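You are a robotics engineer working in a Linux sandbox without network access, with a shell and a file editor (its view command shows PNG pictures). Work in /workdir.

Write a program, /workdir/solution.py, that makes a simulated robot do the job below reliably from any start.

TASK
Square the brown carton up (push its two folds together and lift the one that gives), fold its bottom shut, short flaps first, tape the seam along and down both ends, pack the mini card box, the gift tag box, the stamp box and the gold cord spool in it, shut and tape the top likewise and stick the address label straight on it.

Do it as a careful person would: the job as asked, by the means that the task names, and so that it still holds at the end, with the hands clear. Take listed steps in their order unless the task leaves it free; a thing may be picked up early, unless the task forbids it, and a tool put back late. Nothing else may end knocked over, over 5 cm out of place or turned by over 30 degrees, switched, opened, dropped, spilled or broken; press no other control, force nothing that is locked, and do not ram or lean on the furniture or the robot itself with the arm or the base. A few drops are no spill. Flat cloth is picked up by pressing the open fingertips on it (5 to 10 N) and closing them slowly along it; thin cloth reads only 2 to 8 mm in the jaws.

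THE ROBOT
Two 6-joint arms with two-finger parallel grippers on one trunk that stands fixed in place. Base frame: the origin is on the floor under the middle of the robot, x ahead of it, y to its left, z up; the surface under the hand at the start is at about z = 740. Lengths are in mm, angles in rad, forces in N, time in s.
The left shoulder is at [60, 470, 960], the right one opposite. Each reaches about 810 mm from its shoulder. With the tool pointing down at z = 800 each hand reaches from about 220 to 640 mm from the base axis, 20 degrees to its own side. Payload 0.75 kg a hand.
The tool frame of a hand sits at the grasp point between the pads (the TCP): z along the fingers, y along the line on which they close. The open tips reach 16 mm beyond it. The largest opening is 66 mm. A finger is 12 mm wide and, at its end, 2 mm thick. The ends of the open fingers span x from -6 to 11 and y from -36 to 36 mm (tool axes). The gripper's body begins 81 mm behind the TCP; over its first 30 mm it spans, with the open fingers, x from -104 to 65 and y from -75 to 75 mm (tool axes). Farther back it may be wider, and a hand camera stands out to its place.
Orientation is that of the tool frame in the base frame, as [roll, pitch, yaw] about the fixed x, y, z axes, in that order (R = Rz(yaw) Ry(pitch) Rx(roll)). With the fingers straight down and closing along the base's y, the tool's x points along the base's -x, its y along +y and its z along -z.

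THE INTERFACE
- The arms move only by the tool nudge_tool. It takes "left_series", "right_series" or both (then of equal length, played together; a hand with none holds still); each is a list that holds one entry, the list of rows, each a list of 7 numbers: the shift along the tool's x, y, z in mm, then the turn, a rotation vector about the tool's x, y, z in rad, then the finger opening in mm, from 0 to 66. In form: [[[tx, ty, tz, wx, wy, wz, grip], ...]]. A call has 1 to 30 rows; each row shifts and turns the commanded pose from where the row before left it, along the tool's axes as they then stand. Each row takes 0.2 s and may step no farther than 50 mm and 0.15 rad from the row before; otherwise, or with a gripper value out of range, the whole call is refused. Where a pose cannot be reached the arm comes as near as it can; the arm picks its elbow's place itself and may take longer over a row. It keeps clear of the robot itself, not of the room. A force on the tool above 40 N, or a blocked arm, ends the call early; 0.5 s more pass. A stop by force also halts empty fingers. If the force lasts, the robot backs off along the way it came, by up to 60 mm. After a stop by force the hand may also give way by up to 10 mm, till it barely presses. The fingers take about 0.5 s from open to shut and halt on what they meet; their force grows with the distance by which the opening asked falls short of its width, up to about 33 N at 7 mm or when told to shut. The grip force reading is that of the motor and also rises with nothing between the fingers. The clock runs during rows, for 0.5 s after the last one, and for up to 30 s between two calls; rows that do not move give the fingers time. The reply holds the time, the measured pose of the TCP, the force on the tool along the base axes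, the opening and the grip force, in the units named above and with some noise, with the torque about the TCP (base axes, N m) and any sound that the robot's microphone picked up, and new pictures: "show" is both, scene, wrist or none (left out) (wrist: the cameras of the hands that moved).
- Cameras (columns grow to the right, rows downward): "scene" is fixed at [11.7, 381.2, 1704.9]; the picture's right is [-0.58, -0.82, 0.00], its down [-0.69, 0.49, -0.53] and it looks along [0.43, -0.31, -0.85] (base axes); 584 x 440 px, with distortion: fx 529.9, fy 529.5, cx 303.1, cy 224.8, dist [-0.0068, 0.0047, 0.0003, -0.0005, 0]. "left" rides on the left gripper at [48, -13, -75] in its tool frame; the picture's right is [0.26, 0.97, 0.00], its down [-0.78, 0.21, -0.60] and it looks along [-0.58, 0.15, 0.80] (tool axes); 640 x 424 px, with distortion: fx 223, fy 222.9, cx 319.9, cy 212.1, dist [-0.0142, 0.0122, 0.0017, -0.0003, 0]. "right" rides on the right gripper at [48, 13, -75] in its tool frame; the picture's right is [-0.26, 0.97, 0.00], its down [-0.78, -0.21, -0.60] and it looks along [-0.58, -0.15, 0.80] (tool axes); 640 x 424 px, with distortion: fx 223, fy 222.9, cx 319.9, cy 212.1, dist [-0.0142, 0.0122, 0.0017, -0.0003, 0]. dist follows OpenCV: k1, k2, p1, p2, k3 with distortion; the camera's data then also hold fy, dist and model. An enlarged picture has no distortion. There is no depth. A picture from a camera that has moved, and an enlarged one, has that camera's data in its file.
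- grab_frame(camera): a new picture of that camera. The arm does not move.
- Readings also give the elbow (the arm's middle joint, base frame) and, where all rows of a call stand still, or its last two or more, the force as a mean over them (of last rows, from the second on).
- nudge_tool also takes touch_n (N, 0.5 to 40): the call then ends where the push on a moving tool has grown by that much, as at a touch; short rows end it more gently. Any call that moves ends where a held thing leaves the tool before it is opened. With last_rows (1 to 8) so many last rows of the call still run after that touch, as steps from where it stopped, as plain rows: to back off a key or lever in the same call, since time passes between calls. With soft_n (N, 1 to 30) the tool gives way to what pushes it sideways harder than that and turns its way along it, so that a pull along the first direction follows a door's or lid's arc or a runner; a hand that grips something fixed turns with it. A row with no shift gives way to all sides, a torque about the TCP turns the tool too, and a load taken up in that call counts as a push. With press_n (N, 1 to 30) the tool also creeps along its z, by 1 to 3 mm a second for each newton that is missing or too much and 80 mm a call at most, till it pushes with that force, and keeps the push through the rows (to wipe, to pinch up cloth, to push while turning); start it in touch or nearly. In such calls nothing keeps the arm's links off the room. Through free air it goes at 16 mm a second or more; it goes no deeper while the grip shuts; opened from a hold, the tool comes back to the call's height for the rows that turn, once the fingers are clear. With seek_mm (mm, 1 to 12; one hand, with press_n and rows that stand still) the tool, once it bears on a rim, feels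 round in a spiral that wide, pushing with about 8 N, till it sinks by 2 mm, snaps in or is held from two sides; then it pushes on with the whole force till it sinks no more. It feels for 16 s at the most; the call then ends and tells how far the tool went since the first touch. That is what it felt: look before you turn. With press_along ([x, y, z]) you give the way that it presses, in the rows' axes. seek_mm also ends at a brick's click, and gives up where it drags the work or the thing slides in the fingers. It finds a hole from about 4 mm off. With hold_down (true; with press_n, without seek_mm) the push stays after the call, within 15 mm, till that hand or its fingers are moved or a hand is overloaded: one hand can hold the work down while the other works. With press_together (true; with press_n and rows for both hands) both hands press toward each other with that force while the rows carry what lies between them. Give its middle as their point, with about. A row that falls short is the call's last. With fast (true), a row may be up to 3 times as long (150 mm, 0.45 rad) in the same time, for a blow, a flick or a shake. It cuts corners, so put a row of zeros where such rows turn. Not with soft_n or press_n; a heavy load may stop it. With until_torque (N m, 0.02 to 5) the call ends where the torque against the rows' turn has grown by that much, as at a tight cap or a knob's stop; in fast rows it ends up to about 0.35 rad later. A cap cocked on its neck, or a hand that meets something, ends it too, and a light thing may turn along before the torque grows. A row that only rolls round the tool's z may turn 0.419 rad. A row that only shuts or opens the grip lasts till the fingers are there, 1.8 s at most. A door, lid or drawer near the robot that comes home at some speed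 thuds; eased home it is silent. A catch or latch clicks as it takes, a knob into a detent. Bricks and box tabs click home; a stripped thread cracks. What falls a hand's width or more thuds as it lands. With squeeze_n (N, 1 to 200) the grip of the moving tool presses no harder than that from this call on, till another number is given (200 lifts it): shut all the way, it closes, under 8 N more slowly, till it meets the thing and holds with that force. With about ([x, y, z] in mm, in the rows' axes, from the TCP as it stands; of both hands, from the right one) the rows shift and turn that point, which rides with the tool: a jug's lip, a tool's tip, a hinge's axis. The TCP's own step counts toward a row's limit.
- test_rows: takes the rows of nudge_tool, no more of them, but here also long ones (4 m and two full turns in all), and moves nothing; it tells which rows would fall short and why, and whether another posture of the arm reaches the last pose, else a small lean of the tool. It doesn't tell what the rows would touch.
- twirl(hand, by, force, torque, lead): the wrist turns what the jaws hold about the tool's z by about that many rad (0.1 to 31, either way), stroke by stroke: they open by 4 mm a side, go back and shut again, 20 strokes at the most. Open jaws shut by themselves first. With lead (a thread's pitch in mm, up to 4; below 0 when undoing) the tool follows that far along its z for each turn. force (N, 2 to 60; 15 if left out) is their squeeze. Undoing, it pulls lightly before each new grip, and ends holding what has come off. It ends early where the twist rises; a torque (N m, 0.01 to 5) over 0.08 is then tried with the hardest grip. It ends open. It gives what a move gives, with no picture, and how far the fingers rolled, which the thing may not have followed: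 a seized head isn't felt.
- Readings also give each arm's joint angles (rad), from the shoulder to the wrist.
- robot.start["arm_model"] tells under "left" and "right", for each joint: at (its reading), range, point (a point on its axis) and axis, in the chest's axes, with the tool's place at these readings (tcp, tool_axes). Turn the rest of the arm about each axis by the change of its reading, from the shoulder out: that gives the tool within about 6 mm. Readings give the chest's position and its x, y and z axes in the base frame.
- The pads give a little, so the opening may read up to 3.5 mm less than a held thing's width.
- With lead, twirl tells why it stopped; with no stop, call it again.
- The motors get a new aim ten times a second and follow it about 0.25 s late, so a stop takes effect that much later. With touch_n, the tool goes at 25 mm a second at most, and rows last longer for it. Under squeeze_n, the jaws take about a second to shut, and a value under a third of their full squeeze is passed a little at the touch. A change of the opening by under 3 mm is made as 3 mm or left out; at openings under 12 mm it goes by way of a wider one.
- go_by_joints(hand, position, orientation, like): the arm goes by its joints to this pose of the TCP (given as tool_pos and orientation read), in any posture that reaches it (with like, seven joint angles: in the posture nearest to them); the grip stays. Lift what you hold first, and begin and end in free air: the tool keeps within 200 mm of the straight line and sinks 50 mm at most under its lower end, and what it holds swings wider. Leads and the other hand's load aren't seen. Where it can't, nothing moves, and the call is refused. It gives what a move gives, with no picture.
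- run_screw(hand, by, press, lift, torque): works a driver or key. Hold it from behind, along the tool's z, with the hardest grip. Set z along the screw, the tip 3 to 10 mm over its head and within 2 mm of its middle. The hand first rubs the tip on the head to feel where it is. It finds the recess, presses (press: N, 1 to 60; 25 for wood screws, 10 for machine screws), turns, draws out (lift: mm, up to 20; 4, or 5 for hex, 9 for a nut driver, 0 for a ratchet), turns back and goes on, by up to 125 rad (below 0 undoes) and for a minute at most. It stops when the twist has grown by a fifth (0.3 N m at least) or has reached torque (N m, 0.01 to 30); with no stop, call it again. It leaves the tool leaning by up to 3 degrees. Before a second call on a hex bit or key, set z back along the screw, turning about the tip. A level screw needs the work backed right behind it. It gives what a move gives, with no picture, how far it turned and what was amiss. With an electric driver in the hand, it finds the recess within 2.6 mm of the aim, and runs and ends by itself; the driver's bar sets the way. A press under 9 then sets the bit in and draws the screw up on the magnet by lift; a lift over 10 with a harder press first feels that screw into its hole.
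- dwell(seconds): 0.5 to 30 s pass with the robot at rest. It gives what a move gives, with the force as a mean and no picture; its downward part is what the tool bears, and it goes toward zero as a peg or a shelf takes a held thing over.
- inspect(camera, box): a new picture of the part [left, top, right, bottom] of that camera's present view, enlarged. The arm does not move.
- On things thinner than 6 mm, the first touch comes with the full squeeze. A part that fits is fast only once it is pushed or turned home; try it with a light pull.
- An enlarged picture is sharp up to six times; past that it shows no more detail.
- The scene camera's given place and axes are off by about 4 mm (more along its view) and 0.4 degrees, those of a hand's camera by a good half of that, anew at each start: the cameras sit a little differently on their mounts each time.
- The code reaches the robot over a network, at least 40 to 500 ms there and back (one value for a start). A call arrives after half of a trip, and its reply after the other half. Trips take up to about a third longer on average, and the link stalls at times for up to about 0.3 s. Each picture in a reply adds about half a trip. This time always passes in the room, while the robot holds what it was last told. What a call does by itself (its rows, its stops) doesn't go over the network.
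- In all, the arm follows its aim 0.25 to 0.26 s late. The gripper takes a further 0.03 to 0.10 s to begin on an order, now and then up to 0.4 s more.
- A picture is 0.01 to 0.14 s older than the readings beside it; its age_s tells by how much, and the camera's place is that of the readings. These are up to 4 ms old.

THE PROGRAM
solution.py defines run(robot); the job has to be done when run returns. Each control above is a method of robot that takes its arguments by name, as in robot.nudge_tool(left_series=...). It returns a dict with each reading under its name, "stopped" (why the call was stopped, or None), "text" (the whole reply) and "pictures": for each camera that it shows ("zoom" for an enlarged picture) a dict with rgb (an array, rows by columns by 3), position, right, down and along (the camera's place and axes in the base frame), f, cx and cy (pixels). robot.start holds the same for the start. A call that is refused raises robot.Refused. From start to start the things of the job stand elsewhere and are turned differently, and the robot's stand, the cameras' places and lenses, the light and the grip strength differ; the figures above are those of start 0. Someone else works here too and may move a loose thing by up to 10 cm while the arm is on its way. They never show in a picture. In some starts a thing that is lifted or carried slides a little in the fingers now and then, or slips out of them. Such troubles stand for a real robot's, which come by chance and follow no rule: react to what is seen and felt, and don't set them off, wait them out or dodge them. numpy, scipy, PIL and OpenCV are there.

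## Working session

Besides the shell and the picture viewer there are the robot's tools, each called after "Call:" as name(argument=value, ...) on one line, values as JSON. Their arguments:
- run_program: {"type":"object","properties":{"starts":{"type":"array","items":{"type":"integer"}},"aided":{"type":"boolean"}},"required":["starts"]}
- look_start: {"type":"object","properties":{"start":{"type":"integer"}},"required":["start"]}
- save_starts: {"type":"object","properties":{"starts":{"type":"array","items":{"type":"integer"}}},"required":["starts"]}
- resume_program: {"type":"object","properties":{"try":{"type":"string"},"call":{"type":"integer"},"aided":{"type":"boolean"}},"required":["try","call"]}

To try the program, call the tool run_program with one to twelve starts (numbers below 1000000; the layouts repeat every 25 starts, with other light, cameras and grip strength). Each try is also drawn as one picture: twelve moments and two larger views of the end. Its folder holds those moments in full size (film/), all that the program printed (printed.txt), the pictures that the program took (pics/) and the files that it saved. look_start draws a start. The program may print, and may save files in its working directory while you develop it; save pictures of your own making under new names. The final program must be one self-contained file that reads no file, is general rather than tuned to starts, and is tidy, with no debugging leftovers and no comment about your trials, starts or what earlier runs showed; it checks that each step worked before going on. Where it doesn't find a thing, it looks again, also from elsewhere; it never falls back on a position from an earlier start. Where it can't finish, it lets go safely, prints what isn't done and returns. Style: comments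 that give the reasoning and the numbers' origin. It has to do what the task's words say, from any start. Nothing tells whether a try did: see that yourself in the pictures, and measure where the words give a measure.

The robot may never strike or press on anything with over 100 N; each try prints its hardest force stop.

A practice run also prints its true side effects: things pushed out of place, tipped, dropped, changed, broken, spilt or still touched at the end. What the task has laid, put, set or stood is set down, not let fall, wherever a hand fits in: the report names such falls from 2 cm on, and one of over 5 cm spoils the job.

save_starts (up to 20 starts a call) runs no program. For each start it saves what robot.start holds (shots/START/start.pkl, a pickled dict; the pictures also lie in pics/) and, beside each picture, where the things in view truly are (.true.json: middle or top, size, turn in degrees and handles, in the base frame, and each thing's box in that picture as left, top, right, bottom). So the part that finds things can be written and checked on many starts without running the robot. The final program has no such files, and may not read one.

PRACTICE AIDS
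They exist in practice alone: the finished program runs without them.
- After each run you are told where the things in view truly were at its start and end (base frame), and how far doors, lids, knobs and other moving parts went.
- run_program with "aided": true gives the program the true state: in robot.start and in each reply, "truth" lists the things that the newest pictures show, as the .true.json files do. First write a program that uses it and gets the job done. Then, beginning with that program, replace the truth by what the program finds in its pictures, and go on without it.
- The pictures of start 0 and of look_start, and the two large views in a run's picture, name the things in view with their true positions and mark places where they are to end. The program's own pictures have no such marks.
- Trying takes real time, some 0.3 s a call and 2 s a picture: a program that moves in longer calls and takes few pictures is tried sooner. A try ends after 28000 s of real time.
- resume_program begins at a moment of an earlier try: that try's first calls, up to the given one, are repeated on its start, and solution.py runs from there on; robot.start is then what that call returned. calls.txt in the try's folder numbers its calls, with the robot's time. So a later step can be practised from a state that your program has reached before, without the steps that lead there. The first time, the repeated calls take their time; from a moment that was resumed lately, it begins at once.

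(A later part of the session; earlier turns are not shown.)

```bash
cd /workdir && cat src/d_cal.py src/e_plan.py src/f_things.py
```

```text
# ---------------------------------------------------------------------------
# Calibration. The joint readings are off by constant angles and every camera sits a little off its stated
# place. The leaflet is rich in corners and stands still, so all cameras look at it, the hands from six
# postures each, and the errors are those that make all rays to the same corner meet.
# ---------------------------------------------------------------------------
LEAFLET_MIDDLE_Z = TABLE + 130      # it leans back about 25 degrees behind the work place
LEAFLET_LEAN = 25 * DEG
# Camera place, row of the picture that sees the leaflet (degrees below its middle) and roll of the view,
# for the left hand; the right one mirrors them. They spread all six joint angles widely.
SURVEY = [((320, 450, 1150), -30, -80), ((250, 430, 1240), 10, -70), ((280, 130, 1070), -30, -10),
          ((420, 210, 1240), -30, 10), ((300, 260, 1190), -30, 70), ((410, 370, 1190), -30, 100)]


def gaze(arm, eye, target, row, roll):
    """Tool pose that puts its camera at `eye` and sees `target` at the given row angle, clear of the fingers."""
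    seen = arm.camera[:3, :3] @ unit([-0.03 * arm.chain.side, np.tan(row), 1])
    R = axes(np.asarray(target, float) - eye, x=-Z) @ rz(roll) @ axes(seen, x=X).T
    return pose(eye - R @ arm.camera[:3, 3], R)


def find_leaflet(view):
    """Middle of the dark print on white that stands behind the work place."""
    rgb = view.rgb.astype(np.float32)
    grey = rgb.mean(-1)
    paper = cv2.morphologyEx(rgb, cv2.MORPH_CLOSE, np.ones((5, 5)))
    white = (paper[..., 2] > 0.68 * paper[..., 0]) & (paper.mean(-1) > np.median(grey))
    rows, columns = np.nonzero(white & (grey < 0.85 * paper.mean(-1)))
    P = view.hit(np.c_[columns, rows], LEAFLET_MIDDLE_Z)
    P = P[(P[:, 0] > 600) & (P[:, 0] < 1050) & (np.abs(P[:, 1]) < 400)]
    if len(P) < 30:
        return np.array([800.0, 0.0, LEAFLET_MIDDLE_Z])
    return np.median(P, 0)


def leaflet_tracks(views, middle):
    """Pixels of the same leaflet corners in many views: arrays of corner number, view number and pixel."""
    u, v = np.meshgrid(np.arange(-330, 330, 0.8), np.arange(-260, 260, 0.8))
    plane = middle - u[..., None] * Y - v[..., None] * np.array([np.sin(LEAFLET_LEAN), 0, np.cos(LEAFLET_LEAN)])
    sift = cv2.SIFT_create(2500, contrastThreshold=0.02)
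    maps, flats, keys = [], [], []
    for view in views:
        # Drawn onto the leaflet's rough plane, all views look alike whatever their slant.
        maps.append(view.project(plane).astype(np.float32))
        grey = sample(cv2.cvtColor(view.rgb, cv2.COLOR_RGB2GRAY), maps[-1]).astype(np.float32)
        flats.append(np.clip(grey * 220 / max(np.percentile(grey, 97), 20), 0, 255).astype(np.uint8))
        mask = cv2.erode(view.holds(maps[-1]).astype(np.uint8), np.ones((9, 9))) * (cv2.blur(flats[-1], (21, 21)) > 60)
        points, codes = sift.detectAndCompute(flats[-1], mask.astype(np.uint8))
        keys.append((np.array([p.pt for p in points], np.float32), codes))

    def link(a, b):
        if min(len(keys[a][0]), len(keys[b][0])) < 20:
            return None, []
        pairs = cv2.BFMatcher().knnMatch(keys[a][1], keys[b][1], k=2)
        i, j = np.array([(m.queryIdx, m.trainIdx) for m, n in pairs if m.distance < 0.8 * n.distance], int).reshape(-1, 2).T
        H, good = cv2.findHomography(keys[a][0][i], keys[b][0][j], cv2.RANSAC, 2.5) if len(i) > 12 else (None, None)
        return (H, keys[a][0][i[good.ravel() > 0]]) if H is not None and good.sum() >= 15 else (None, [])

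    def detail(image):
        image = image.astype(np.float32)
        wide = cv2.GaussianBlur(image, (0, 0), 7)
        return np.clip(128 + 200 * (cv2.GaussianBlur(image, (0, 0), 1.0) - wide) / (wide + 25), 0, 255).astype(np.uint8)

    richest = np.argsort([-len(k[0]) * (view.name != "scene") for k, view in zip(keys, views)])[:3]
    links = max(([link(a, b) for b in range(len(views))] for a in richest),
                key=lambda found: sum(np.sqrt(len(p)) for _, p in found) - np.sqrt(max(len(p) for _, p in found)))
    first = int(np.argmax([len(p) for _, p in links]))
    shared = np.concatenate([p for k, (_, p) in enumerate(links) if k != first and len(p)] or [np.zeros((0, 2))])
    if len(shared) < 60:
        raise Trouble("the cameras found too little in common to calibrate the arms")
    mask = np.zeros(u.shape, np.uint8)
    mask[tuple(shared[:, ::-1].astype(int).T)] = 1
    base = detail(flats[first])
    corners = cv2.goodFeaturesToTrack(base, 160, 0.02, 14, mask=cv2.dilate(mask, np.ones((17, 17))), blockSize=9)
    tracks = []
    for k, (H, _) in enumerate(links):
        if H is None:
            continue
        over = detail(cv2.warpPerspective(flats[k], H, u.shape[::-1], flags=cv2.INTER_LINEAR | cv2.WARP_INVERSE_MAP))
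        moved, found, _ = cv2.calcOpticalFlowPyrLK(base, over, corners, None, winSize=(25, 25), maxLevel=1)
        places = sample(maps[k], cv2.perspectiveTransform(moved, H)[:, 0])
        for n, (a, b) in enumerate(zip(corners[:, 0], moved[:, 0])):
            patches = [cv2.getRectSubPix(image, (25, 25), tuple(map(float, p))) for image, p in ((base, a), (over, b))]
            if found[n] and np.linalg.norm(a - b) < 8 and cv2.matchTemplate(*patches, cv2.TM_CCOEFF_NORMED)[0, 0] > 0.8:
                tracks.append((n, k, *places[n]))
    tracks = np.array(tracks)
    tracks = tracks[np.bincount(tracks[:, 0].astype(int))[tracks[:, 0].astype(int)] >= 4]
    return np.unique(tracks[:, 0], return_inverse=True)[1], tracks[:, 1].astype(int), tracks[:, 2:]


def adjust(rig, views, angles, tracks):
    """Bundle adjustment: sets joint offsets and camera mounts, and returns the corners and the rays' miss (mm)."""
    corner, seen_in, pixels = tracks
    local = np.zeros((len(corner), 3))
    for k, view in enumerate(views):
        local[seen_in == k] = view.rays(pixels[seen_in == k]) @ view.T[:3, :3]
    stated = camera_pose(rig.lenses["scene"])
    # Expected size of each error, from the robot's description; then a small error of each single view,
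    # for the arm's flex. A view counts as much as some 20 corners, since its corners err together.
    one_arm = np.r_[np.array([1.5, 1.2, 1.2, 4, 3, 4]) * DEG, [2.0] * 3, [0.25 * DEG] * 3]
    spread = np.r_[one_arm, one_arm, 3, 3, 5, [0.4 * DEG] * 3, np.tile([0.06 * DEG] * 3, len(views))]
    weight = np.sqrt(20 / np.maximum(np.bincount(seen_in), 20))[seen_in] / 0.15

    def misses(x):
        x = x * spread
        cameras = []
        for view, q, wobble in zip(views, angles, x[30:].reshape(-1, 3)):
            if view.name == "scene":
                T = stated @ pose(x[24:27], rot(x[27:30]))
            else:
                arm, e = rig.arms[view.name], x[12 * HANDS.index(view.name):]
                T = arm.chain.forward(q + e[:6]) @ arm.camera @ pose(e[6:9], rot(e[9:12])) @ pose(R=rot(wobble))
            cameras.append(T)
        cameras = np.array(cameras)[seen_in]
        d, eye = np.einsum("nij,nj->ni", cameras[:, :3, :3], local), cameras[:, :3, 3]
        across = np.eye(3) - d[:, :, None] * d[:, None, :]
        A, b = np.zeros((corner.max() + 1, 3, 3)), np.zeros((corner.max() + 1, 3))
        np.add.at(A, corner, across * trust[:, None, None])
        np.add.at(b, corner, np.einsum("nij,nj->ni", across, eye) * trust[:, None])
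        points = np.linalg.solve(A + 1e-9 * np.eye(3), b[..., None])[..., 0]
        return np.einsum("nij,nj->ni", across, points[corner] - eye), points

    x, trust = np.zeros(len(spread)), np.ones(len(corner))
    for _ in range(4):
        x = least_squares(lambda x: np.r_[(misses(x)[0] * (weight * np.sqrt(trust))[:, None]).ravel(), x], x,
                          method="lm", max_nfev=5 * len(x)).x
        miss = np.linalg.norm(misses(x)[0], axis=1)
        trust = 1 / (1 + (miss / (2.5 * np.median(miss))) ** 4)
    points = misses(x)[1]
    x = x * spread
    for k, h in enumerate(HANDS):
        arm, e = rig.arms[h], x[12 * k:]
        arm.aim_q = arm.aim_q + e[:6] - arm.offset
        arm.offset, arm.mount = e[:6], pose(e[6:9], rot(e[9:12]))
    rig.scene_pose = stated @ pose(x[24:27], rot(x[27:30]))
    return points, np.median(miss)


def calibrate(rig):
    """Returns points of the leaflet."""
    middle = find_leaflet(rig.look("scene"))
    outline = middle + np.array([[s * 65, t * 220, s * 140] for s in (-1, 1) for t in (-1, 1)])
    views, angles = [], []
    for h, arm in rig.arms.items():
        # Rows count from the commanded pose, which the readings do not tell; a move to a given pose fixes it.
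        rig.jump(h, arm.q - [0, 0.05, 0, 0, 0, 0])
    for number, (eye, row, roll) in enumerate(SURVEY):
        goals = {}
        for h, arm in rig.arms.items():
            side = arm.chain.side
            T = gaze(arm, np.array(eye) * [1, side, 1], middle, row * DEG, side * roll * DEG)
            goals[h] = [arm.chain.inverse(T, flip=False)]
        rig.play(rig.rows_of(**goals))
        rig.call("dwell", seconds=0.6)      # a picture is older than its readings, so the arms must be at rest
        for h in HANDS + ("scene",) * (number in (0, 2)):
            views.append(rig.look(h, outline, margin=1.0))
            angles.append(rig.arms[h].read_q if h != "scene" else None)
    tracks = leaflet_tracks(views, middle)
    counts = np.bincount(tracks[1], minlength=len(views))
    points, miss = adjust(rig, views, angles, tracks)
    for h in HANDS:
        if sum(n >= 15 for n, view in zip(counts, views) if view.name == h) < 4 or miss > 1.0:
            raise Trouble("the %s arm could not be calibrated" % h)
    return points


# ---------------------------------------------------------------------------
# Keeping clear. An arm is covered by balls, everything else by boxes (pose, half size).
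# ---------------------------------------------------------------------------
TIP = 16.0      # the fingertips reach this far beyond the TCP


def tip_pose(point, R):
    """Tool pose that has the middle of its fingertips at this point."""
    return pose(np.asarray(point, float) - TIP * R[:, 2], R)


def box(T, low, high):
    """The box between two corners given in the frame T."""
    low, high = np.array(low, float), np.array(high, float)
    return T @ pose((low + high) / 2), np.abs(high - low) / 2


def box_corners(boxes):
    signs = np.array([[i, j, k] for i in (-1, 1) for j in (-1, 1) for k in (-1, 1)])
    return np.concatenate([at(T, signs * half) for T, half in boxes])


def hand_balls(width, side):
    """Rows of x, y, z, radius (tool frame) and the clearance wanted, which is least near the fingertips."""
    balls = []
    for back in (9, 16, 25, 36, 50, 66, 82):
        # Seen in the hand cameras: a finger widens and thickens by 0.39 mm for each mm behind its tip.
        wide, thick = min(4 + 0.39 * back, 28), min(2 + 0.39 * back, 26)
        balls += [(i * (wide - thick / 2), j * (width + thick) / 2, TIP - back, thick / 2, 0.12 * (back - 9))
                  for i in (-1, 0, 1) for j in (-1, 1)]
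    balls += [(x, y, -86, 14, 10) for x in (-8, 8) for y in (-62, -40, -14, 14, 40, 62)]               # rail
    balls += [(56, -13 * side, -81, 15, 10), (35, -13 * side, -95, 14, 10)]                            # camera
    balls += [(x, y, z, 20, 10) for x in (-50, -74, -98) for y in (-9, 9) for z in (-108, -132)]       # bracket
    balls += [(0, 0, -120, 28, 12), (0, 0, -160, 38, 12), (0, 0, -200, 44, 12)]                        # wrist
    return np.array(balls, float)


def arm_balls(arm, Q, width=None):
    """Middles (postures x balls x 3), radii and wanted clearances of an arm and of what it carries."""
    chain, Q = arm.chain, np.atleast_2d(Q)
    hand = hand_balls(arm.grip if width is None else width, chain.side)
    if arm.carried is not None:
        hand = np.vstack([hand, arm.carried])
    upper = Rotation.from_euler("ZY", np.c_[Q[:, 0], Q[:, 1] + chain.crook]).as_matrix()
    fore = Rotation.from_euler("ZY", np.c_[Q[:, 0], Q[:, 1] + Q[:, 2]]).as_matrix()
    R = fore @ Rotation.from_euler("ZYZ", Q[:, 3:]).as_matrix()
    elbow = chain.shoulder + chain.upper * upper[:, :, 2]
    wrist = elbow + chain.fore * fore[:, :, 2]
    share = np.linspace(0, 0.84, 6)[None, :, None]
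    middles = np.concatenate([wrist[:, None] + (hand[:, :3] + chain.hand * Z) @ R.transpose(0, 2, 1),
                              elbow[:, None] + share * (wrist - elbow)[:, None]], 1)
    return middles, np.r_[hand[:, 3], [42.0] * 6], np.r_[hand[:, 4], [15.0] * 6]


class Obstacles:
    def __init__(self, boxes, other=None):
        """other: the balls of the other arm, as arm_balls gives them for one posture."""
        self.frames = np.array([inv(T)[:3] for T, _ in boxes])
        self.halves = np.array([half for _, half in boxes])
        self.other = other

    def distance(self, P):
        """From each point to the nearest obstacle; below zero inside one."""
        local = (P @ self.frames[:, :, :3].reshape(-1, 3).T).reshape(P.shape[:-1] + (-1, 3)) + self.frames[:, :, 3]
        beyond = np.abs(local) - self.halves
        d = (np.linalg.norm(np.maximum(beyond, 0), axis=-1) + np.minimum(beyond.max(-1), 0)).min(-1)
        if self.other is not None:
            middles, radii, _ = self.other
            apart = cdist(P.reshape(-1, 3), middles[0]) - radii - 12     # the robot keeps a margin to itself
            d = np.minimum(d, apart.min(-1).reshape(d.shape))
        return d

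    def crowding(self, balls):
        """For each posture, by how much (mm) the arm comes nearer than it should."""
        middles, radii, wanted = balls
        return (radii + wanted - self.distance(middles)).max(-1)


def leans(z, spread, step=10):
    """Directions up to `spread` degrees from z, each with a cost that is 1 at 30 degrees."""
    R = axes(z, x=[0.3, 0.1, 1])
    return [((tilt / 30) ** 2, R @ rz(a) @ ry(tilt * DEG) @ Z) for tilt in np.arange(0, spread + 1, step)
            for a in np.linspace(0, 2 * np.pi, max(1, round(360 * np.sin(tilt * DEG) / step)), endpoint=False)]


def stances(z, spread, closing=None, step=10):
    """Tool rotations that lean from z, with costs; they close as nearly as can be along `closing`, or any way."""
    if closing is not None:
        return [(cost, axes(d, y=s * np.asarray(closing))) for cost, d in leans(z, spread, step) for s in (1, -1)]
    return [(cost, axes(d, x=[0.3, 0.1, 1]) @ rz(a * DEG)) for cost, d in leans(z, spread, step) for a in range(0, 360, 30)]


def strain(chain, q):
    """Cost of a posture near a joint stop, near the stretched arm or with the wrist straight."""
    room = min(chain.room(q), q[4] - 8 * DEG) / DEG
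    spare = (chain.upper + chain.fore) * (1 - np.cos((q[2] - chain.crook) / 2))       # mm of reach that are left
    return 100.0 if room < 4 or spare < 12 else max(0.0, 18 - room, (32 - spare) * 0.8) ** 2 / 150


def choose(arm, options, path, scenes, width=None, limit=12.0):
    """The best of the options (cost, choice): path(choice) gives tool poses, each to keep clear of its scene.

    Returns the cost and the choice; 3 mm of missing clearance cost as much as a lean of 30 degrees.
    """
    best, chosen, known = limit, None, {}

    def rate(k, T):
        key = (k, T.round(3).tobytes())      # many options share their first or their last pose
        if key not in known:
            q = arm.chain.inverse(T, flip=False)
            cost = strain(arm.chain, q)
            if cost < best:
                scene = scenes if isinstance(scenes, Obstacles) else scenes[k]
                cost += max(0.0, scene.crowding(arm_balls(arm, q, width))[0]) / 3
            known[key] = cost, q
        return known[key]

    for cost, choice in sorted(options, key=lambda option: option[0]):
        if cost >= best:
            break
        poses, worst, Q = path(choice), 0.0, {}
        for k in [0, len(poses) - 1] + list(range(1, len(poses) - 1)):
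            extra, Q[k] = rate(k, poses[k])
            worst = max(worst, extra)
            if cost + worst >= best:
                break
        else:
            steps = np.abs(np.diff([Q[k] for k in sorted(Q)], axis=0))
            cost += worst + 0.03 * np.abs(Q[0] - arm.aim_q).sum() + 0.1 * steps.sum() + 100 * (steps > 1.2).any()
            if cost < best:
                best, chosen = cost, choice
    return best, chosen


def route(arm, goal, scene):
    """Postures through which the arm gets to the goal; away from both ends it keeps 15 mm more than wanted."""
    start = arm.aim_q
    ends = arm_balls(arm, [start, goal])
    spare = -scene.crowding(ends) - 1

    def free(a, b):
        balls = arm_balls(arm, np.linspace(a, b, int(np.abs(a - b).max() / 0.035) + 3))
        away = np.linalg.norm(balls[0][:, None] - ends[0][None], axis=-1).max(-1)
        return all(-scene.crowding(balls) >= np.minimum(15, (spare + 0.08 * away).min(-1)))

    def length(*postures):
        return sum(np.linalg.norm((a - b) * [1, 1, 1, 0.4, 0.4, 0.3]) for a, b in zip(postures, postures[1:]))

    if free(start, goal):
        return [goal]
    dice = np.random.default_rng(0)
    for scatter in (0.25, 0.5):
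        # Ways round lie mostly above the straight way, where shoulder and elbow are drawn up.
        stops = start + dice.uniform(-0.1, 1.1, (120, 1)) * (goal - start) + scatter * dice.normal([0, -0.7, -0.4, 0, 0, 0], 1, (120, 6))
        stops = sorted((q for q in stops if arm.chain.room(q) > 0.1 and q[4] > 0.25), key=lambda q: length(start, q, goal))
        outs, ins = [], []
        for q in stops:
            out, home = free(start, q), free(q, goal)
            if out and home:
                return [q, goal]
            outs += [q] * out
            ins += [q] * home
        for a, b in sorted(((a, b) for a in outs for b in ins), key=lambda pair: length(start, *pair, goal))[:60]:
            if free(a, b):
                return [a, b, goal]
    raise Trouble("the %s arm finds no free way" % arm.name)

# ---------------------------------------------------------------------------
# The things. Their sizes were measured in enlarged pictures.
# ---------------------------------------------------------------------------
BOARD = 3.5
LONG, SHORT, FLAP = 220.0, 160.0, 80.0
WALL_HALF = (47.0, 50.5)        # half height of the short and of the long walls: the long flaps shut over the short ones


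class Carton:
    """Four walls round the z axis of the frame T: 0 and 2 are the short ones, at +x and -x, 1 and 3 the long ones.

    skew is the angle between neighbouring walls (90 degrees when square). folds[end, wall] is how far a flap is
    folded in; end 0 is at +z, and that is always the end being worked on.
    """

    def __init__(self, T, skew, folds):
        self.T, self.skew, self.folds = T, skew, np.array(folds, float)

    def but(self, T=None, skew=None, folds=None):
        """A copy with these changes; folds gives new angles of end 0 by wall."""
        other = Carton(self.T if T is None else T, self.skew if skew is None else skew, self.folds)
        for wall, angle in (folds or {}).items():
            other.folds[0, wall] = angle
        return other

    def upended(self):
        """The same carton with its ends' numbers swapped, by half a turn of the frame about x."""
        return Carton(self.T @ pose(R=rx(np.pi)), np.pi - self.skew, self.folds[::-1][:, [0, 3, 2, 1]])

    def wall(self, i):
        """Frame in the middle of a wall's board: x points outward, y along the wall."""
        R = rz((self.skew - np.pi / 2, np.pi / 2)[i % 2] + np.pi * (i // 2))
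        middle = (LONG / 2 * X, SHORT / 2 * level(self.skew))[i % 2] * (1, -1)[i // 2]
        return self.T @ pose(middle + R[:, 0] * BOARD / 2, R)

    def flap(self, i, angle=None, end=0):
        """Frame in the middle of a flap's fold: x points out of its outer face, z to its free edge."""
        angle = self.folds[end, i] if angle is None else angle
        return self.wall(i) @ pose(R=rx(np.pi * end)) @ pose(WALL_HALF[i % 2] * Z, ry(-angle))

    def boxes(self):
        plates = []
        for i in range(4):
            half = (SHORT, LONG)[i % 2] / 2
            plates.append((self.wall(i), np.array([BOARD / 2, half, WALL_HALF[i % 2]])))
            plates += [box(self.flap(i, end=end), [-BOARD / 2, BOARD - half, 0], [BOARD / 2, half - BOARD, FLAP]) for end in (0, 1)]
        return plates

    def middle(self):
        """Middle of gravity."""
        plates = self.boxes()
        return np.average([T[:3, 3] for T, _ in plates], 0, [half.prod() for _, half in plates])

    def floor(self):
        """Frame on the table under the wall that the carton lies on: x along it, y toward the top flaps."""
        return pose([*self.wall(3)[:2, 3], TABLE], rz(heading(self.T[:3, 0])))

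    def on_table(self, clear=0.0):
        return self.but(T=shifted(self.T, (TABLE + clear - box_corners(self.boxes())[:, 2].min()) * Z))


def lying_carton(floor, skew, folds=np.zeros((2, 4))):
    """The carton on a long wall, bottom flaps toward the robot."""
    return Carton(floor @ pose(SHORT / 2 * np.array([np.cos(skew), 0, np.sin(skew)]) + BOARD * Z, rx(np.pi / 2)), skew, folds)


# The tape gun's frame: origin in the middle of its roller, x from the handle to the roller, z along the roller,
# upward as it lies on its side.
ROLLER = 11.8
GUN_HEIGHT = 30.0
GUN_ROLL = np.array([-104.5, 58.5, 0])


def gun_boxes(G):
    return [box(G, [-160, 4, -30], [-50, 113, 29]), box(G, [-60, -14, -30], [13, 40, 26]), box(G, [-302, 19, -19], [-160, 43, 17])]


def gun_balls():
    """As hand_balls, in the gun's frame; the roller itself is left out, since it is meant to touch."""
    rim = [(*(GUN_ROLL + 40 * level(a))[:2], z, 15, 6) for a in np.arange(8) * np.pi / 4 for z in (-15, 14)]
    return np.array(rim + [(x, 31, 0, 19, 8) for x in (-200, -230, -260, -285)] + [(-38, 12, z, 16, 2) for z in (-14, 10)], float)


# The hand takes the handle just behind the roll, where its weight twists the grip least, and leans 30 degrees forward.
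GUN_GRIP = tip_pose([-168, 31, -25], axes([0.5, 0, -0.866], x=-X))
GUN_MIDDLE = np.array([-120.0, 50, 0])


def gun_pose(roller, elevation, way):
    """The gun upright, with its handle pointing along `way` and raised by the elevation (degrees)."""
    return pose(roller, axes(np.cross(Z, way), x=-np.cos(elevation * DEG) * way - np.sin(elevation * DEG) * Z))
```

```bash
cd /workdir && cat src/h_job.py
```

```text
# ---------------------------------------------------------------------------
# The job.
# ---------------------------------------------------------------------------
GIVE = 1.8      # mm by which an aim must lie beyond a surface for each newton of push


class Job:
    def __init__(self, robot):
        self.rig = Rig(robot)
        self.carton = None
        self.things = {"table": [box(np.eye(4), [-300, -1500, TABLE - 200], [1500, 1500, TABLE])],
                       "stand": [box(np.eye(4), [-300, -640, 0], [180, 640, 840])]}

    # -- Getting about ------------------------------------------------------

    def scene(self, carton=None, without=(), more=(), other=None):
        """What an arm has to keep clear of; other is (hand, pose or None) for the other arm."""
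        carton = carton or self.carton
        boxes = [b for name, some in self.things.items() if name not in without for b in some] + list(more)
        if carton is not None and "carton" not in without:
            boxes += carton.boxes()
        if other is not None:
            arm = self.rig.arms[other[0]]
            other = arm_balls(arm, arm.aim_q if other[1] is None else arm.chain.inverse(other[1], flip=False))
        return Obstacles(boxes, other)

    def pick(self, hand, options, path, scenes, what, width=0.0):
        cost, choice = choose(self.rig.arms[hand], options, path, scenes, width)
        if choice is None:
            raise Trouble("the %s hand has no room to %s" % (hand, what))
        NOTE("pick", what, hand, cost, choice)
        if cost > 3: WHY(self.rig.arms[hand], path(choice), scenes, width)
        return choice

    def travel(self, **poses):
        """Bring the hands to these poses by free ways: both at once, unless they would meet."""
        rig = self.rig
        goals = {h: rig.arms[h].chain.inverse(T, flip=False) for h, T in poses.items()}
        if len(goals) == 2:
            joints = rig.rows_of(**{h: route(rig.arms[h], q, self.scene()) for h, q in goals.items()})
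            (a, radii_a, _), (b, radii_b, _) = (arm_balls(rig.arms[h], joints[h]) for h in HANDS)
            apart = np.array([(cdist(p, q) - radii_a[:, None] - radii_b).min() for p, q in zip(a, b)])
            if apart.min() > min(40, apart[0] - 1, apart[-1] - 1):
                return self.ran(rig.play(joints))
        for h, q in goals.items():
            way = route(rig.arms[h], q, self.scene(other=(HANDS[h == "left"], None)))
            self.ran(rig.play(rig.rows_of(**{h: way})))

    def ran(self, through):
        if not through:
            raise Trouble("an arm met something that it should not have")

    def approach(self, back=50.0, speed=100.0, **poses):
        """Travel to just behind these poses, then go in along the fingers."""
        self.travel(**{h: T @ pose(-back * Z) for h, T in poses.items()})
        self.ran(self.rig.move(speed=speed, rest=1, **poses))

    def park(self, *hands):
        """Hands up and out to their sides."""
        down = axes(-Z, x=-X)
        self.travel(**{h: pose([300, self.rig.arms[h].chain.side * 470, 1060], down) for h in hands or HANDS})

    # -- Squaring -----------------------------------------------------------

    def square_up(self):
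        rig, C = self.rig, self.carton.floor()
        way = C[:3, :3]
        # skew, distance of the fingertip from the fold that stays down, elevation of the fingers (degrees, mm, degrees)
        sweep = np.array([[0, 148, 55], [10, 147, 53], [20, 146, 50], [35, 143, 44], [50, 140, 38], [65, 138, 33],
                          [80, 138, 30], [92, 138, 30], [104, 138, 32], [116, 138, 35]], float)
        scenes = [self.scene(lying_carton(C, max(2, skew) * DEG)) for skew in sweep[:, 0]]

        def pin(R, y=-128.5, z=BOARD + 1.5):
            return tip_pose(at(C, [35, y, z]), R)

        def lifting(choice, preload=True):
            place, steep, bearing, side = choice
            poses = []
            for skew, r, elevation in sweep:
                elevation = (elevation + steep * max(0, 1 - skew / 50)) * DEG
                z = way @ (np.cos(elevation) * level(np.pi - bearing * DEG) - np.sin(elevation) * Z)
                r = r if preload else max(r, 166 - skew / 8)
                point = [LONG / 2, place, -1 if preload else 3] + ry(-skew * DEG) @ [r, 0, -BOARD * np.sin(skew * DEG)]
                poses.append(tip_pose(at(C, point), axes(z, y=side * Z)) @ pose([0, side * OPEN / 2, 0]))
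            return poses

        options = stances(way @ [0, 1, -1], 30, closing=Z, step=5)
        R = self.pick("left", options, lambda R: [pin(R)] * len(scenes), scenes, "hold the carton down")
        options = [((abs(place + 35) / 60) ** 2 + (steep / 20) ** 2 + (bearing / 40) ** 2, (place, steep, bearing, side))
                   for place in (-72, -55, -35, 0, 35, 70) for steep in (0, 7, 14, 20) for bearing in range(-20, 51, 10) for side in (1, -1)]
        choice = self.pick("right", options, lambda c: lifting(c, False), scenes, "lift the fold", OPEN)
        arc = lifting(choice)
        outside = shifted(arc[0], way @ [22, 0, 8])
        rig.left.grip, rig.right.grip = 0, OPEN
        self.travel(left=pin(R, -160, 45), right=shifted(outside, 70 * Z))
        rig.move(left=pin(R, -148, 10), right=outside, speed=80)
        rig.move(left=pin(R, -148, -6), speed=25, rest=2)
        height = lambda: at(rig.left.now, TIP * Z)[2] - TABLE
        floor = height()
        rig.move(left=[pin(R, -148, floor + 4.5), pin(R, -139, floor + 4.5)], speed=20, rest=2)
        error = height() - floor - 4.5
        NOTE("floor", floor, error)
        rig.move(left=pin(R, -123, floor + 4.5 - error), speed=20, rest=1)
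        NOTE("in", height() - floor)
        rig.move(left=pin(R, -122, floor - 11), speed=20, rest=1)
        NOTE("down", height() - floor)
        TELL(self, "pin")
        rig.move(right=[shifted(outside, -9 * Z), arc[0]], speed=25, rest=1)
        TELL(self, "wedge")
        rig.move(right=arc[1:3], speed=40, rest=1)
        TELL(self, "20")
        rig.move(right=arc[3:5], speed=60, rest=1)
        TELL(self, "50")
        rig.move(right=arc[5:8], speed=60, rest=1)
        TELL(self, "92")
        self.arc, self.C, self.R = arc, C, R

    # -- Turning the carton -------------------------------------------------

    def facing(self, pair, *cartons):
        """Which of the two walls of a pair each hand works on: the one that looks toward its shoulder."""
        toward = sum(c.wall(pair)[:3, 0] @ Y for c in cartons or [self.carton])
        return {"left": pair + 2 * (toward < 0), "right": pair + 2 * (toward >= 0)}

    def carry(self, pair, spot, cartons):
        """Pinch two walls between the shut fingertips, at this spot (y and z of the carton), and take them along."""
        rig, walls = self.rig, self.facing(pair, *cartons)
        scenes = [self.scene(c) for c in cartons]
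        spins = [wrap(heading(c.T[:3, 0]) - heading(cartons[0].T[:3, 0])) for c in cartons]

        def holding(hand, choice, depth=0.0):
            R, follow = choice
            point = [BOARD / 2 + 2 - depth, spot[0] * (1, -1)[walls[hand] // 2], spot[1]]
            return [tip_pose(at(c.wall(walls[hand]), point), rz(follow * spin) @ R) for c, spin in zip(cartons, spins)]

        choices = {}
        for h, wall in walls.items():
            options = []
            for follow in (1, 0.5, 0)[:1 + 2 * (abs(spins[-1]) > 0.2)]:
                inward = rz((1 - follow) * spins[-1] / 2) @ -cartons[0].wall(wall)[:3, 0]
                options += [(cost + 0.2 * (1 - follow), (R, follow)) for cost, R in stances(inward - 0.35 * Z, 45, step=15)]
            choices[h] = self.pick(h, options, lambda c: holding(h, c), scenes, "take hold of the carton")
            rig.arms[h].grip = 0
        self.approach(back=40, **{h: holding(h, c, -10)[0] for h, c in choices.items()})
        rig.settle(*HANDS, tries=1)
        paths = {h: holding(h, c, 6 * GIVE) for h, c in choices.items()}
        rig.move(speed=30, rest=1, **{h: p[0] for h, p in paths.items()})
        TELL(self, "squeezed")
        for k in range(1, len(cartons), 3):
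            rig.move(speed=80, **{h: p[k:k + 3] for h, p in paths.items()})
            TELL(self, "  plan %s" % np.round(cartons[min(k + 2, len(cartons) - 1)].T[2, :3] / DEG), cartons[min(k + 2, len(cartons) - 1)])
        rig.move(speed=40, rest=1, **{h: shifted(p[-1], -2 * Z) for h, p in paths.items()})
        self.carton = cartons[-1]
        away = {h: holding(h, c, -10)[-1] for h, c in choices.items()}
        rig.move(speed=60, **{h: [T, T @ pose(-40 * Z)] for h, T in away.items()})
        self.carton = TELL(self, "turned")

    def roll(self, rising, reach, place, bearing):
        """A quarter turn about the long axis, after which the way `rising` (carton's frame) points up.

        Two fingertips make a free pivot. They hold the short walls `reach` mm off the middle of gravity, so the
        lifted carton tips by its own weight, till it hangs a little beyond the angle at which its lowest edge passes
        under the pivot. That edge is then set on the table, and the carton is rolled over it.
        """
        carton = self.carton
        up = np.round(carton.T[2, :3])
        corners, middle = at(inv(carton.T), box_corners(carton.boxes())), at(inv(carton.T), carton.middle())
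        edge = corners[np.argmin(corners @ (up + rising))]
        for hang in np.arange(40, 90) * DEG:
            pivot = middle + reach * (rising + up / np.tan(hang))
            if hang > np.arctan2((pivot - edge) @ rising, (pivot - edge) @ up) + 16 * DEG:
                break
        axis = np.cross(rising, up)
        spin = rz(wrap(bearing - heading(carton.T[:3, 0])))
        last = carton.but(T=pose([*place, 0], spin @ carton.T[:3, :3] @ rot(axis * np.pi / 2))).on_table()
        landing = [last.but(T=last.T @ turn_about(edge, axis * (a - np.pi / 2))) for a in np.linspace(hang - 6 * DEG, np.pi / 2, 4)]
        ahead = at(last.T, pivot) - at(landing[0].T, pivot)
        hanging = shifted(last.T @ turn_about(edge, axis * (hang - np.pi / 2)), -ahead * [0.8, 0.8, 0])
        lifting = []
        for s in np.linspace(0, 1, 7)[1:]:
            R = rz(s * heading(spin[:, 0])) @ carton.T[:3, :3] @ rot(axis * s * hang)
            way = (1 - s) * at(carton.T, pivot) + s * at(hanging, pivot)
            lifting.append(carton.but(T=pose(way - R @ pivot, R)).on_table(14 * (s == 1)))
        NOTE("roll", pivot, hang / DEG)
        self.carry(0, pivot[1:], [carton] + lifting + landing)

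    def stand_up(self, place, bearing):
        """Raise the lying carton by its upper flap, so that this end comes on top; the other end slides on the table."""
        rig, carton = self.rig, self.carton
        wall = 1 if carton.T[2, 1] > 0 else 3
        axis, spin = np.cross(carton.T[:3, 2], Z), wrap(bearing - heading(carton.T[:3, 0]))
        cartons = []
        for s in np.linspace(0, 1, 10):
            way = carton.T[:3, 3] + s * np.r_[place - carton.T[:2, 3], 0]
            cartons.append(carton.but(T=pose(way, rz(s * spin) @ rot(unit(axis) * s * np.pi / 2) @ carton.T[:3, :3])).on_table())
        scenes = [self.scene(c, without=["carton"], more=[b for k, b in enumerate(c.boxes()) if k != 3 * wall + 1]) for c in cartons]

        def holding(choice):
            aside, slant, side = choice
            grasp = pose([0, aside, FLAP - 10], axes(rx(slant * DEG) @ -Z, y=side * X))
            return [c.flap(wall) @ grasp for c in cartons]

        def path(choice):
            poses = holding(choice)
            return [poses[0] @ pose(-45 * Z)] + poses

        options = [((aside / 50) ** 2 + (slant / 45) ** 2, (aside, slant, side))
                   for aside in range(-60, 61, 20) for slant in range(-50, 51, 10) for side in (1, -1)]
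        choice = self.pick("right", options, path, scenes[:1] + scenes, "take the carton by a flap", 30.0)
        poses = holding(choice)
        rig.right.grip = 36
        self.approach(back=45, right=poses[0])
        rig.settle("right", tries=1)
        rig.fingers(right=0, squeeze=15, rows=6)
        TELL(self, "gripped")
        for k in range(1, len(cartons), 3):
            rig.move(speed=100, rest=1, right=poses[k:k + 3])
            TELL(self, "  plan %s" % np.round(cartons[k + 2].T[:3, 3]), cartons[k + 2])
        self.carton = cartons[-1]
        rig.fingers(right=36)
        rig.move(speed=80, right=poses[-1] @ pose(-45 * Z))
        self.carton = TELL(self, "stood")

    def slew(self, pair, place, bearing):
        """Turn and shift the standing carton, hung from above its middle."""
        T, spin = self.carton.T, wrap(bearing - heading(self.carton.T[:3, 0]))
        steps = [self.carton.but(T=pose(T[:3, 3] + s * np.r_[place - T[:2, 3], 0] + lift * Z, rz(s * spin) @ T[:3, :3]))
                 for s, lift in [(0, 0)] + [(s, 6) for s in np.linspace(0, 1, 6)] + [(1, 0)]]
        self.carry(pair, (0, 28 * np.sign(T[2, 2])), steps)

    # -- Flaps --------------------------------------------------------------

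    def plan_fold(self, pair, angles):
        """Tool poses for both hands that push a pair of flaps through these angles (degrees)."""
        carton, walls, paths = self.carton, self.facing(pair), {}
        fence = box(carton.wall(pair) @ pose(-(LONG, SHORT)[pair] / 2 * X), [-3, -300, -100], [0, 300, 400])
        scenes = [self.scene(carton.but(folds={pair: a * DEG, pair + 2: a * DEG}), more=[fence]) for a in angles]
        for h, wall in walls.items():
            W = carton.wall(wall)[:3, :3]

            def pushing(choice, depth=0.0):
                R, rise, reach, aside = choice
                return [tip_pose(at(carton.flap(wall, a * DEG), [BOARD / 2 + 2 - depth * np.clip(a / 15, 0, 1), aside, reach]),
                                 rot(W[:, 1] * -rise * DEG * max(0, a) / angles[-1]) @ R) for a in angles]

            options = [(cost + rise / 100 + (62 - reach) / 40 + abs(aside) / 40, (R, rise, reach, aside))
                       for cost, R in stances(W @ [-0.75, 0, -1], 30, step=15) for rise in (0, 20) for reach in (62, 50) for aside in (0,)]
            paths[h] = pushing(self.pick(h, options, pushing, scenes, "fold a flap"), 12)
        return paths

    def grips(self, hand, wall, asides, cartons, other=None):
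        """Cost and tool poses for holding a flap between the pads while the carton passes through these states."""
        scenes = [self.scene(c, without=["carton"], more=[b for k, b in enumerate(c.boxes()) if k != 3 * wall + 1], other=other)
                  for c in cartons]

        def path(choice):
            aside, slant, side = choice
            poses = [c.flap(wall) @ pose([0, aside, FLAP - 10], axes(rx(slant * DEG) @ -Z, y=side * X)) for c in cartons]
            return [poses[0] @ pose(-45 * Z)] + poses

        options = [(cost + (slant / 45) ** 2, (aside, slant, side)) for cost, aside in asides for slant in range(-50, 51, 10) for side in (1, -1)]
        cost, choice = choose(self.rig.arms[hand], options, path, scenes[:1] + scenes, 30.0)
        NOTE("grip", hand, wall, cost, choice)
        return cost, choice and path(choice)[1:]

    def fold_short(self, hand, held, angles):
        rig, carton = self.rig, self.carton
        holder = HANDS[hand == "left"]
        wall = self.facing(0)[hand]
        W = carton.wall(wall)[:3, :3]
        corner = 1 if held == (wall + 1) % 4 else -1
        hold = self.grips(holder, held, [((80 - a) / 100, corner * a) for a in (40, 60, 80)], [carton])[1][0]
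        scenes = [self.scene(carton.but(folds={wall: a * DEG}), other=(holder, hold)) for a in angles]

        def pushing(choice):
            lean, last, twist, aside = choice
            poses = []
            for a in angles:
                z = W @ [-np.tan(np.interp(a, [0, angles[-1]], [32, last]) * DEG), corner * np.tan(lean * DEG), -1]
                point = [BOARD / 2 + 2, corner * np.interp(a, [30, 80], [63, aside]), 66]
                poses.append(tip_pose(at(carton.flap(wall, a * DEG), point), axes(z, y=rz(twist * DEG) @ W[:, 0])))
            return poses

        options = [(abs(lean - 25) / 30 + last / 40 + (50 - aside) / 30, (lean, last, twist + half, aside)) for lean in (15, 25, 35)
                   for last in (0, 10, 20) for twist in (-30, -15, 0, 15, 30) for half in (0, 180) for aside in (50, 40, 25)]
        poses = pushing(self.pick(hand, options, pushing, scenes, "fold a short flap"))
        rig.arms[holder].grip, rig.arms[hand].grip = 36, 0
        self.approach(back=45, **{holder: hold, hand: poses[0]})
        rig.settle(holder, tries=1)
        rig.fingers(squeeze=20, rows=6, **{holder: 0})
        for a, T in zip(angles[1:], poses[1:]):
            force = -np.interp(a, [0, 15, 135], [0, 4.5, 8]) * carton.flap(wall, a * DEG)[:3, 0]
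            rig.move(speed=50, rest=1, **{hand: rig.arms[hand].pressing(T, force), holder: rig.arms[holder].pressing(hold, -force * [1, 1, 0])})
            TELL(self, "a%d" % a)
            NOTE("miss", np.round(rig.arms[hand].now[:3, 3] - T[:3, 3]), np.round(rig.arms[holder].now[:3, 3] - hold[:3, 3]))
        rig.call("dwell", seconds=5)
        TELL(self, "creased")
        rig.move(speed=80, rest=1, **{hand: [poses[-3], poses[-3] @ pose(-100 * Z)], holder: hold})
        rig.fingers(**{holder: 36})
        rig.move(speed=80, rest=1, **{holder: hold @ pose(-45 * Z)})
        self.carton = TELL(self, "off")

    def swing(self, place, bearing):
        """Turn and shift the standing carton by one of its long flaps."""
        rig, T = self.rig, self.carton.T
        spin = wrap(bearing - heading(T[:3, 0]))
        steps = [self.carton.but(T=pose(T[:3, 3] + s * np.r_[place - T[:2, 3], 0] + 3 * (0 < s < 1) * Z, rz(s * spin) @ T[:3, :3]))
                 for s in np.linspace(0, 1, 6)]
        plans = [(*self.grips(h, wall, [((a / 50) ** 2, a) for a in (-40, -20, 0, 20, 40)], steps, other=(HANDS[h == "left"], None)), h)
                 for h in HANDS for wall in (1, 3)]
        _, poses, hand = min(plans, key=lambda plan: plan[0])
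        rig.arms[hand].grip = 36
        self.approach(back=45, **{hand: poses[0]})
        rig.fingers(squeeze=20, rows=6, **{hand: 0})
        rig.move(speed=80, rest=1, **{hand: poses[1:]})
        self.carton = steps[-1]
        rig.fingers(**{hand: 36})
        rig.move(speed=80, **{hand: poses[-1] @ pose(-45 * Z)})
        self.carton = TELL(self, "swung")

    def seam_hold(self, place, lean, width):
        """Tool pose with a fingertip on each long flap, at this place along the seam."""
        T = self.carton.T
        far = T[:3, 0] * np.sign(T[0, 0])
        return [tip_pose(T[:3, 3] + place * far + (WALL_HALF[1] + BOARD + 1) * Z, axes(np.sin(lean * DEG) * far - np.cos(lean * DEG) * Z, y=s * T[:3, 1]))
                for s in (1, -1)]

    # -- Tape ---------------------------------------------------------------

    def take_gun(self):
        rig, G, arm = self.rig, self.G, self.rig.right
        del self.things["gun"]
        arm.grip = 44
        self.travel(right=G @ GUN_GRIP @ pose(-90 * Z))
        rig.move(right=G @ GUN_GRIP @ pose(-35 * Z), rest=1)
        rig.settle("right")
        rig.move(right=G @ GUN_GRIP, speed=60, rest=1)
        rig.settle("right")
        rig.fingers(right=0, squeeze=200)
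        nose, upright = at(G, [5, -8, -GUN_HEIGHT]), rotvec(gun_pose(Z, 45, -G[:3, 0])[:3, :3] @ G[:3, :3].T)
        middle = at(inv(GUN_GRIP), GUN_MIDDLE)
        arm.load = (0.25, middle)
        rig.move(right=[turn_about(nose, upright * s) @ G @ GUN_GRIP for s in np.linspace(0.05, 0.65, 13)], speed=80, spin=0.4, rest=1)
        arm.load = (0.45, middle)
        arm.carried = np.c_[at(inv(GUN_GRIP), gun_balls()[:, :3]), gun_balls()[:, 3:]]
        rig.move(right=shifted(turn_about(nose, upright) @ G @ GUN_GRIP, [-20, 0, 100]), speed=80, spin=0.4, rest=1)
```

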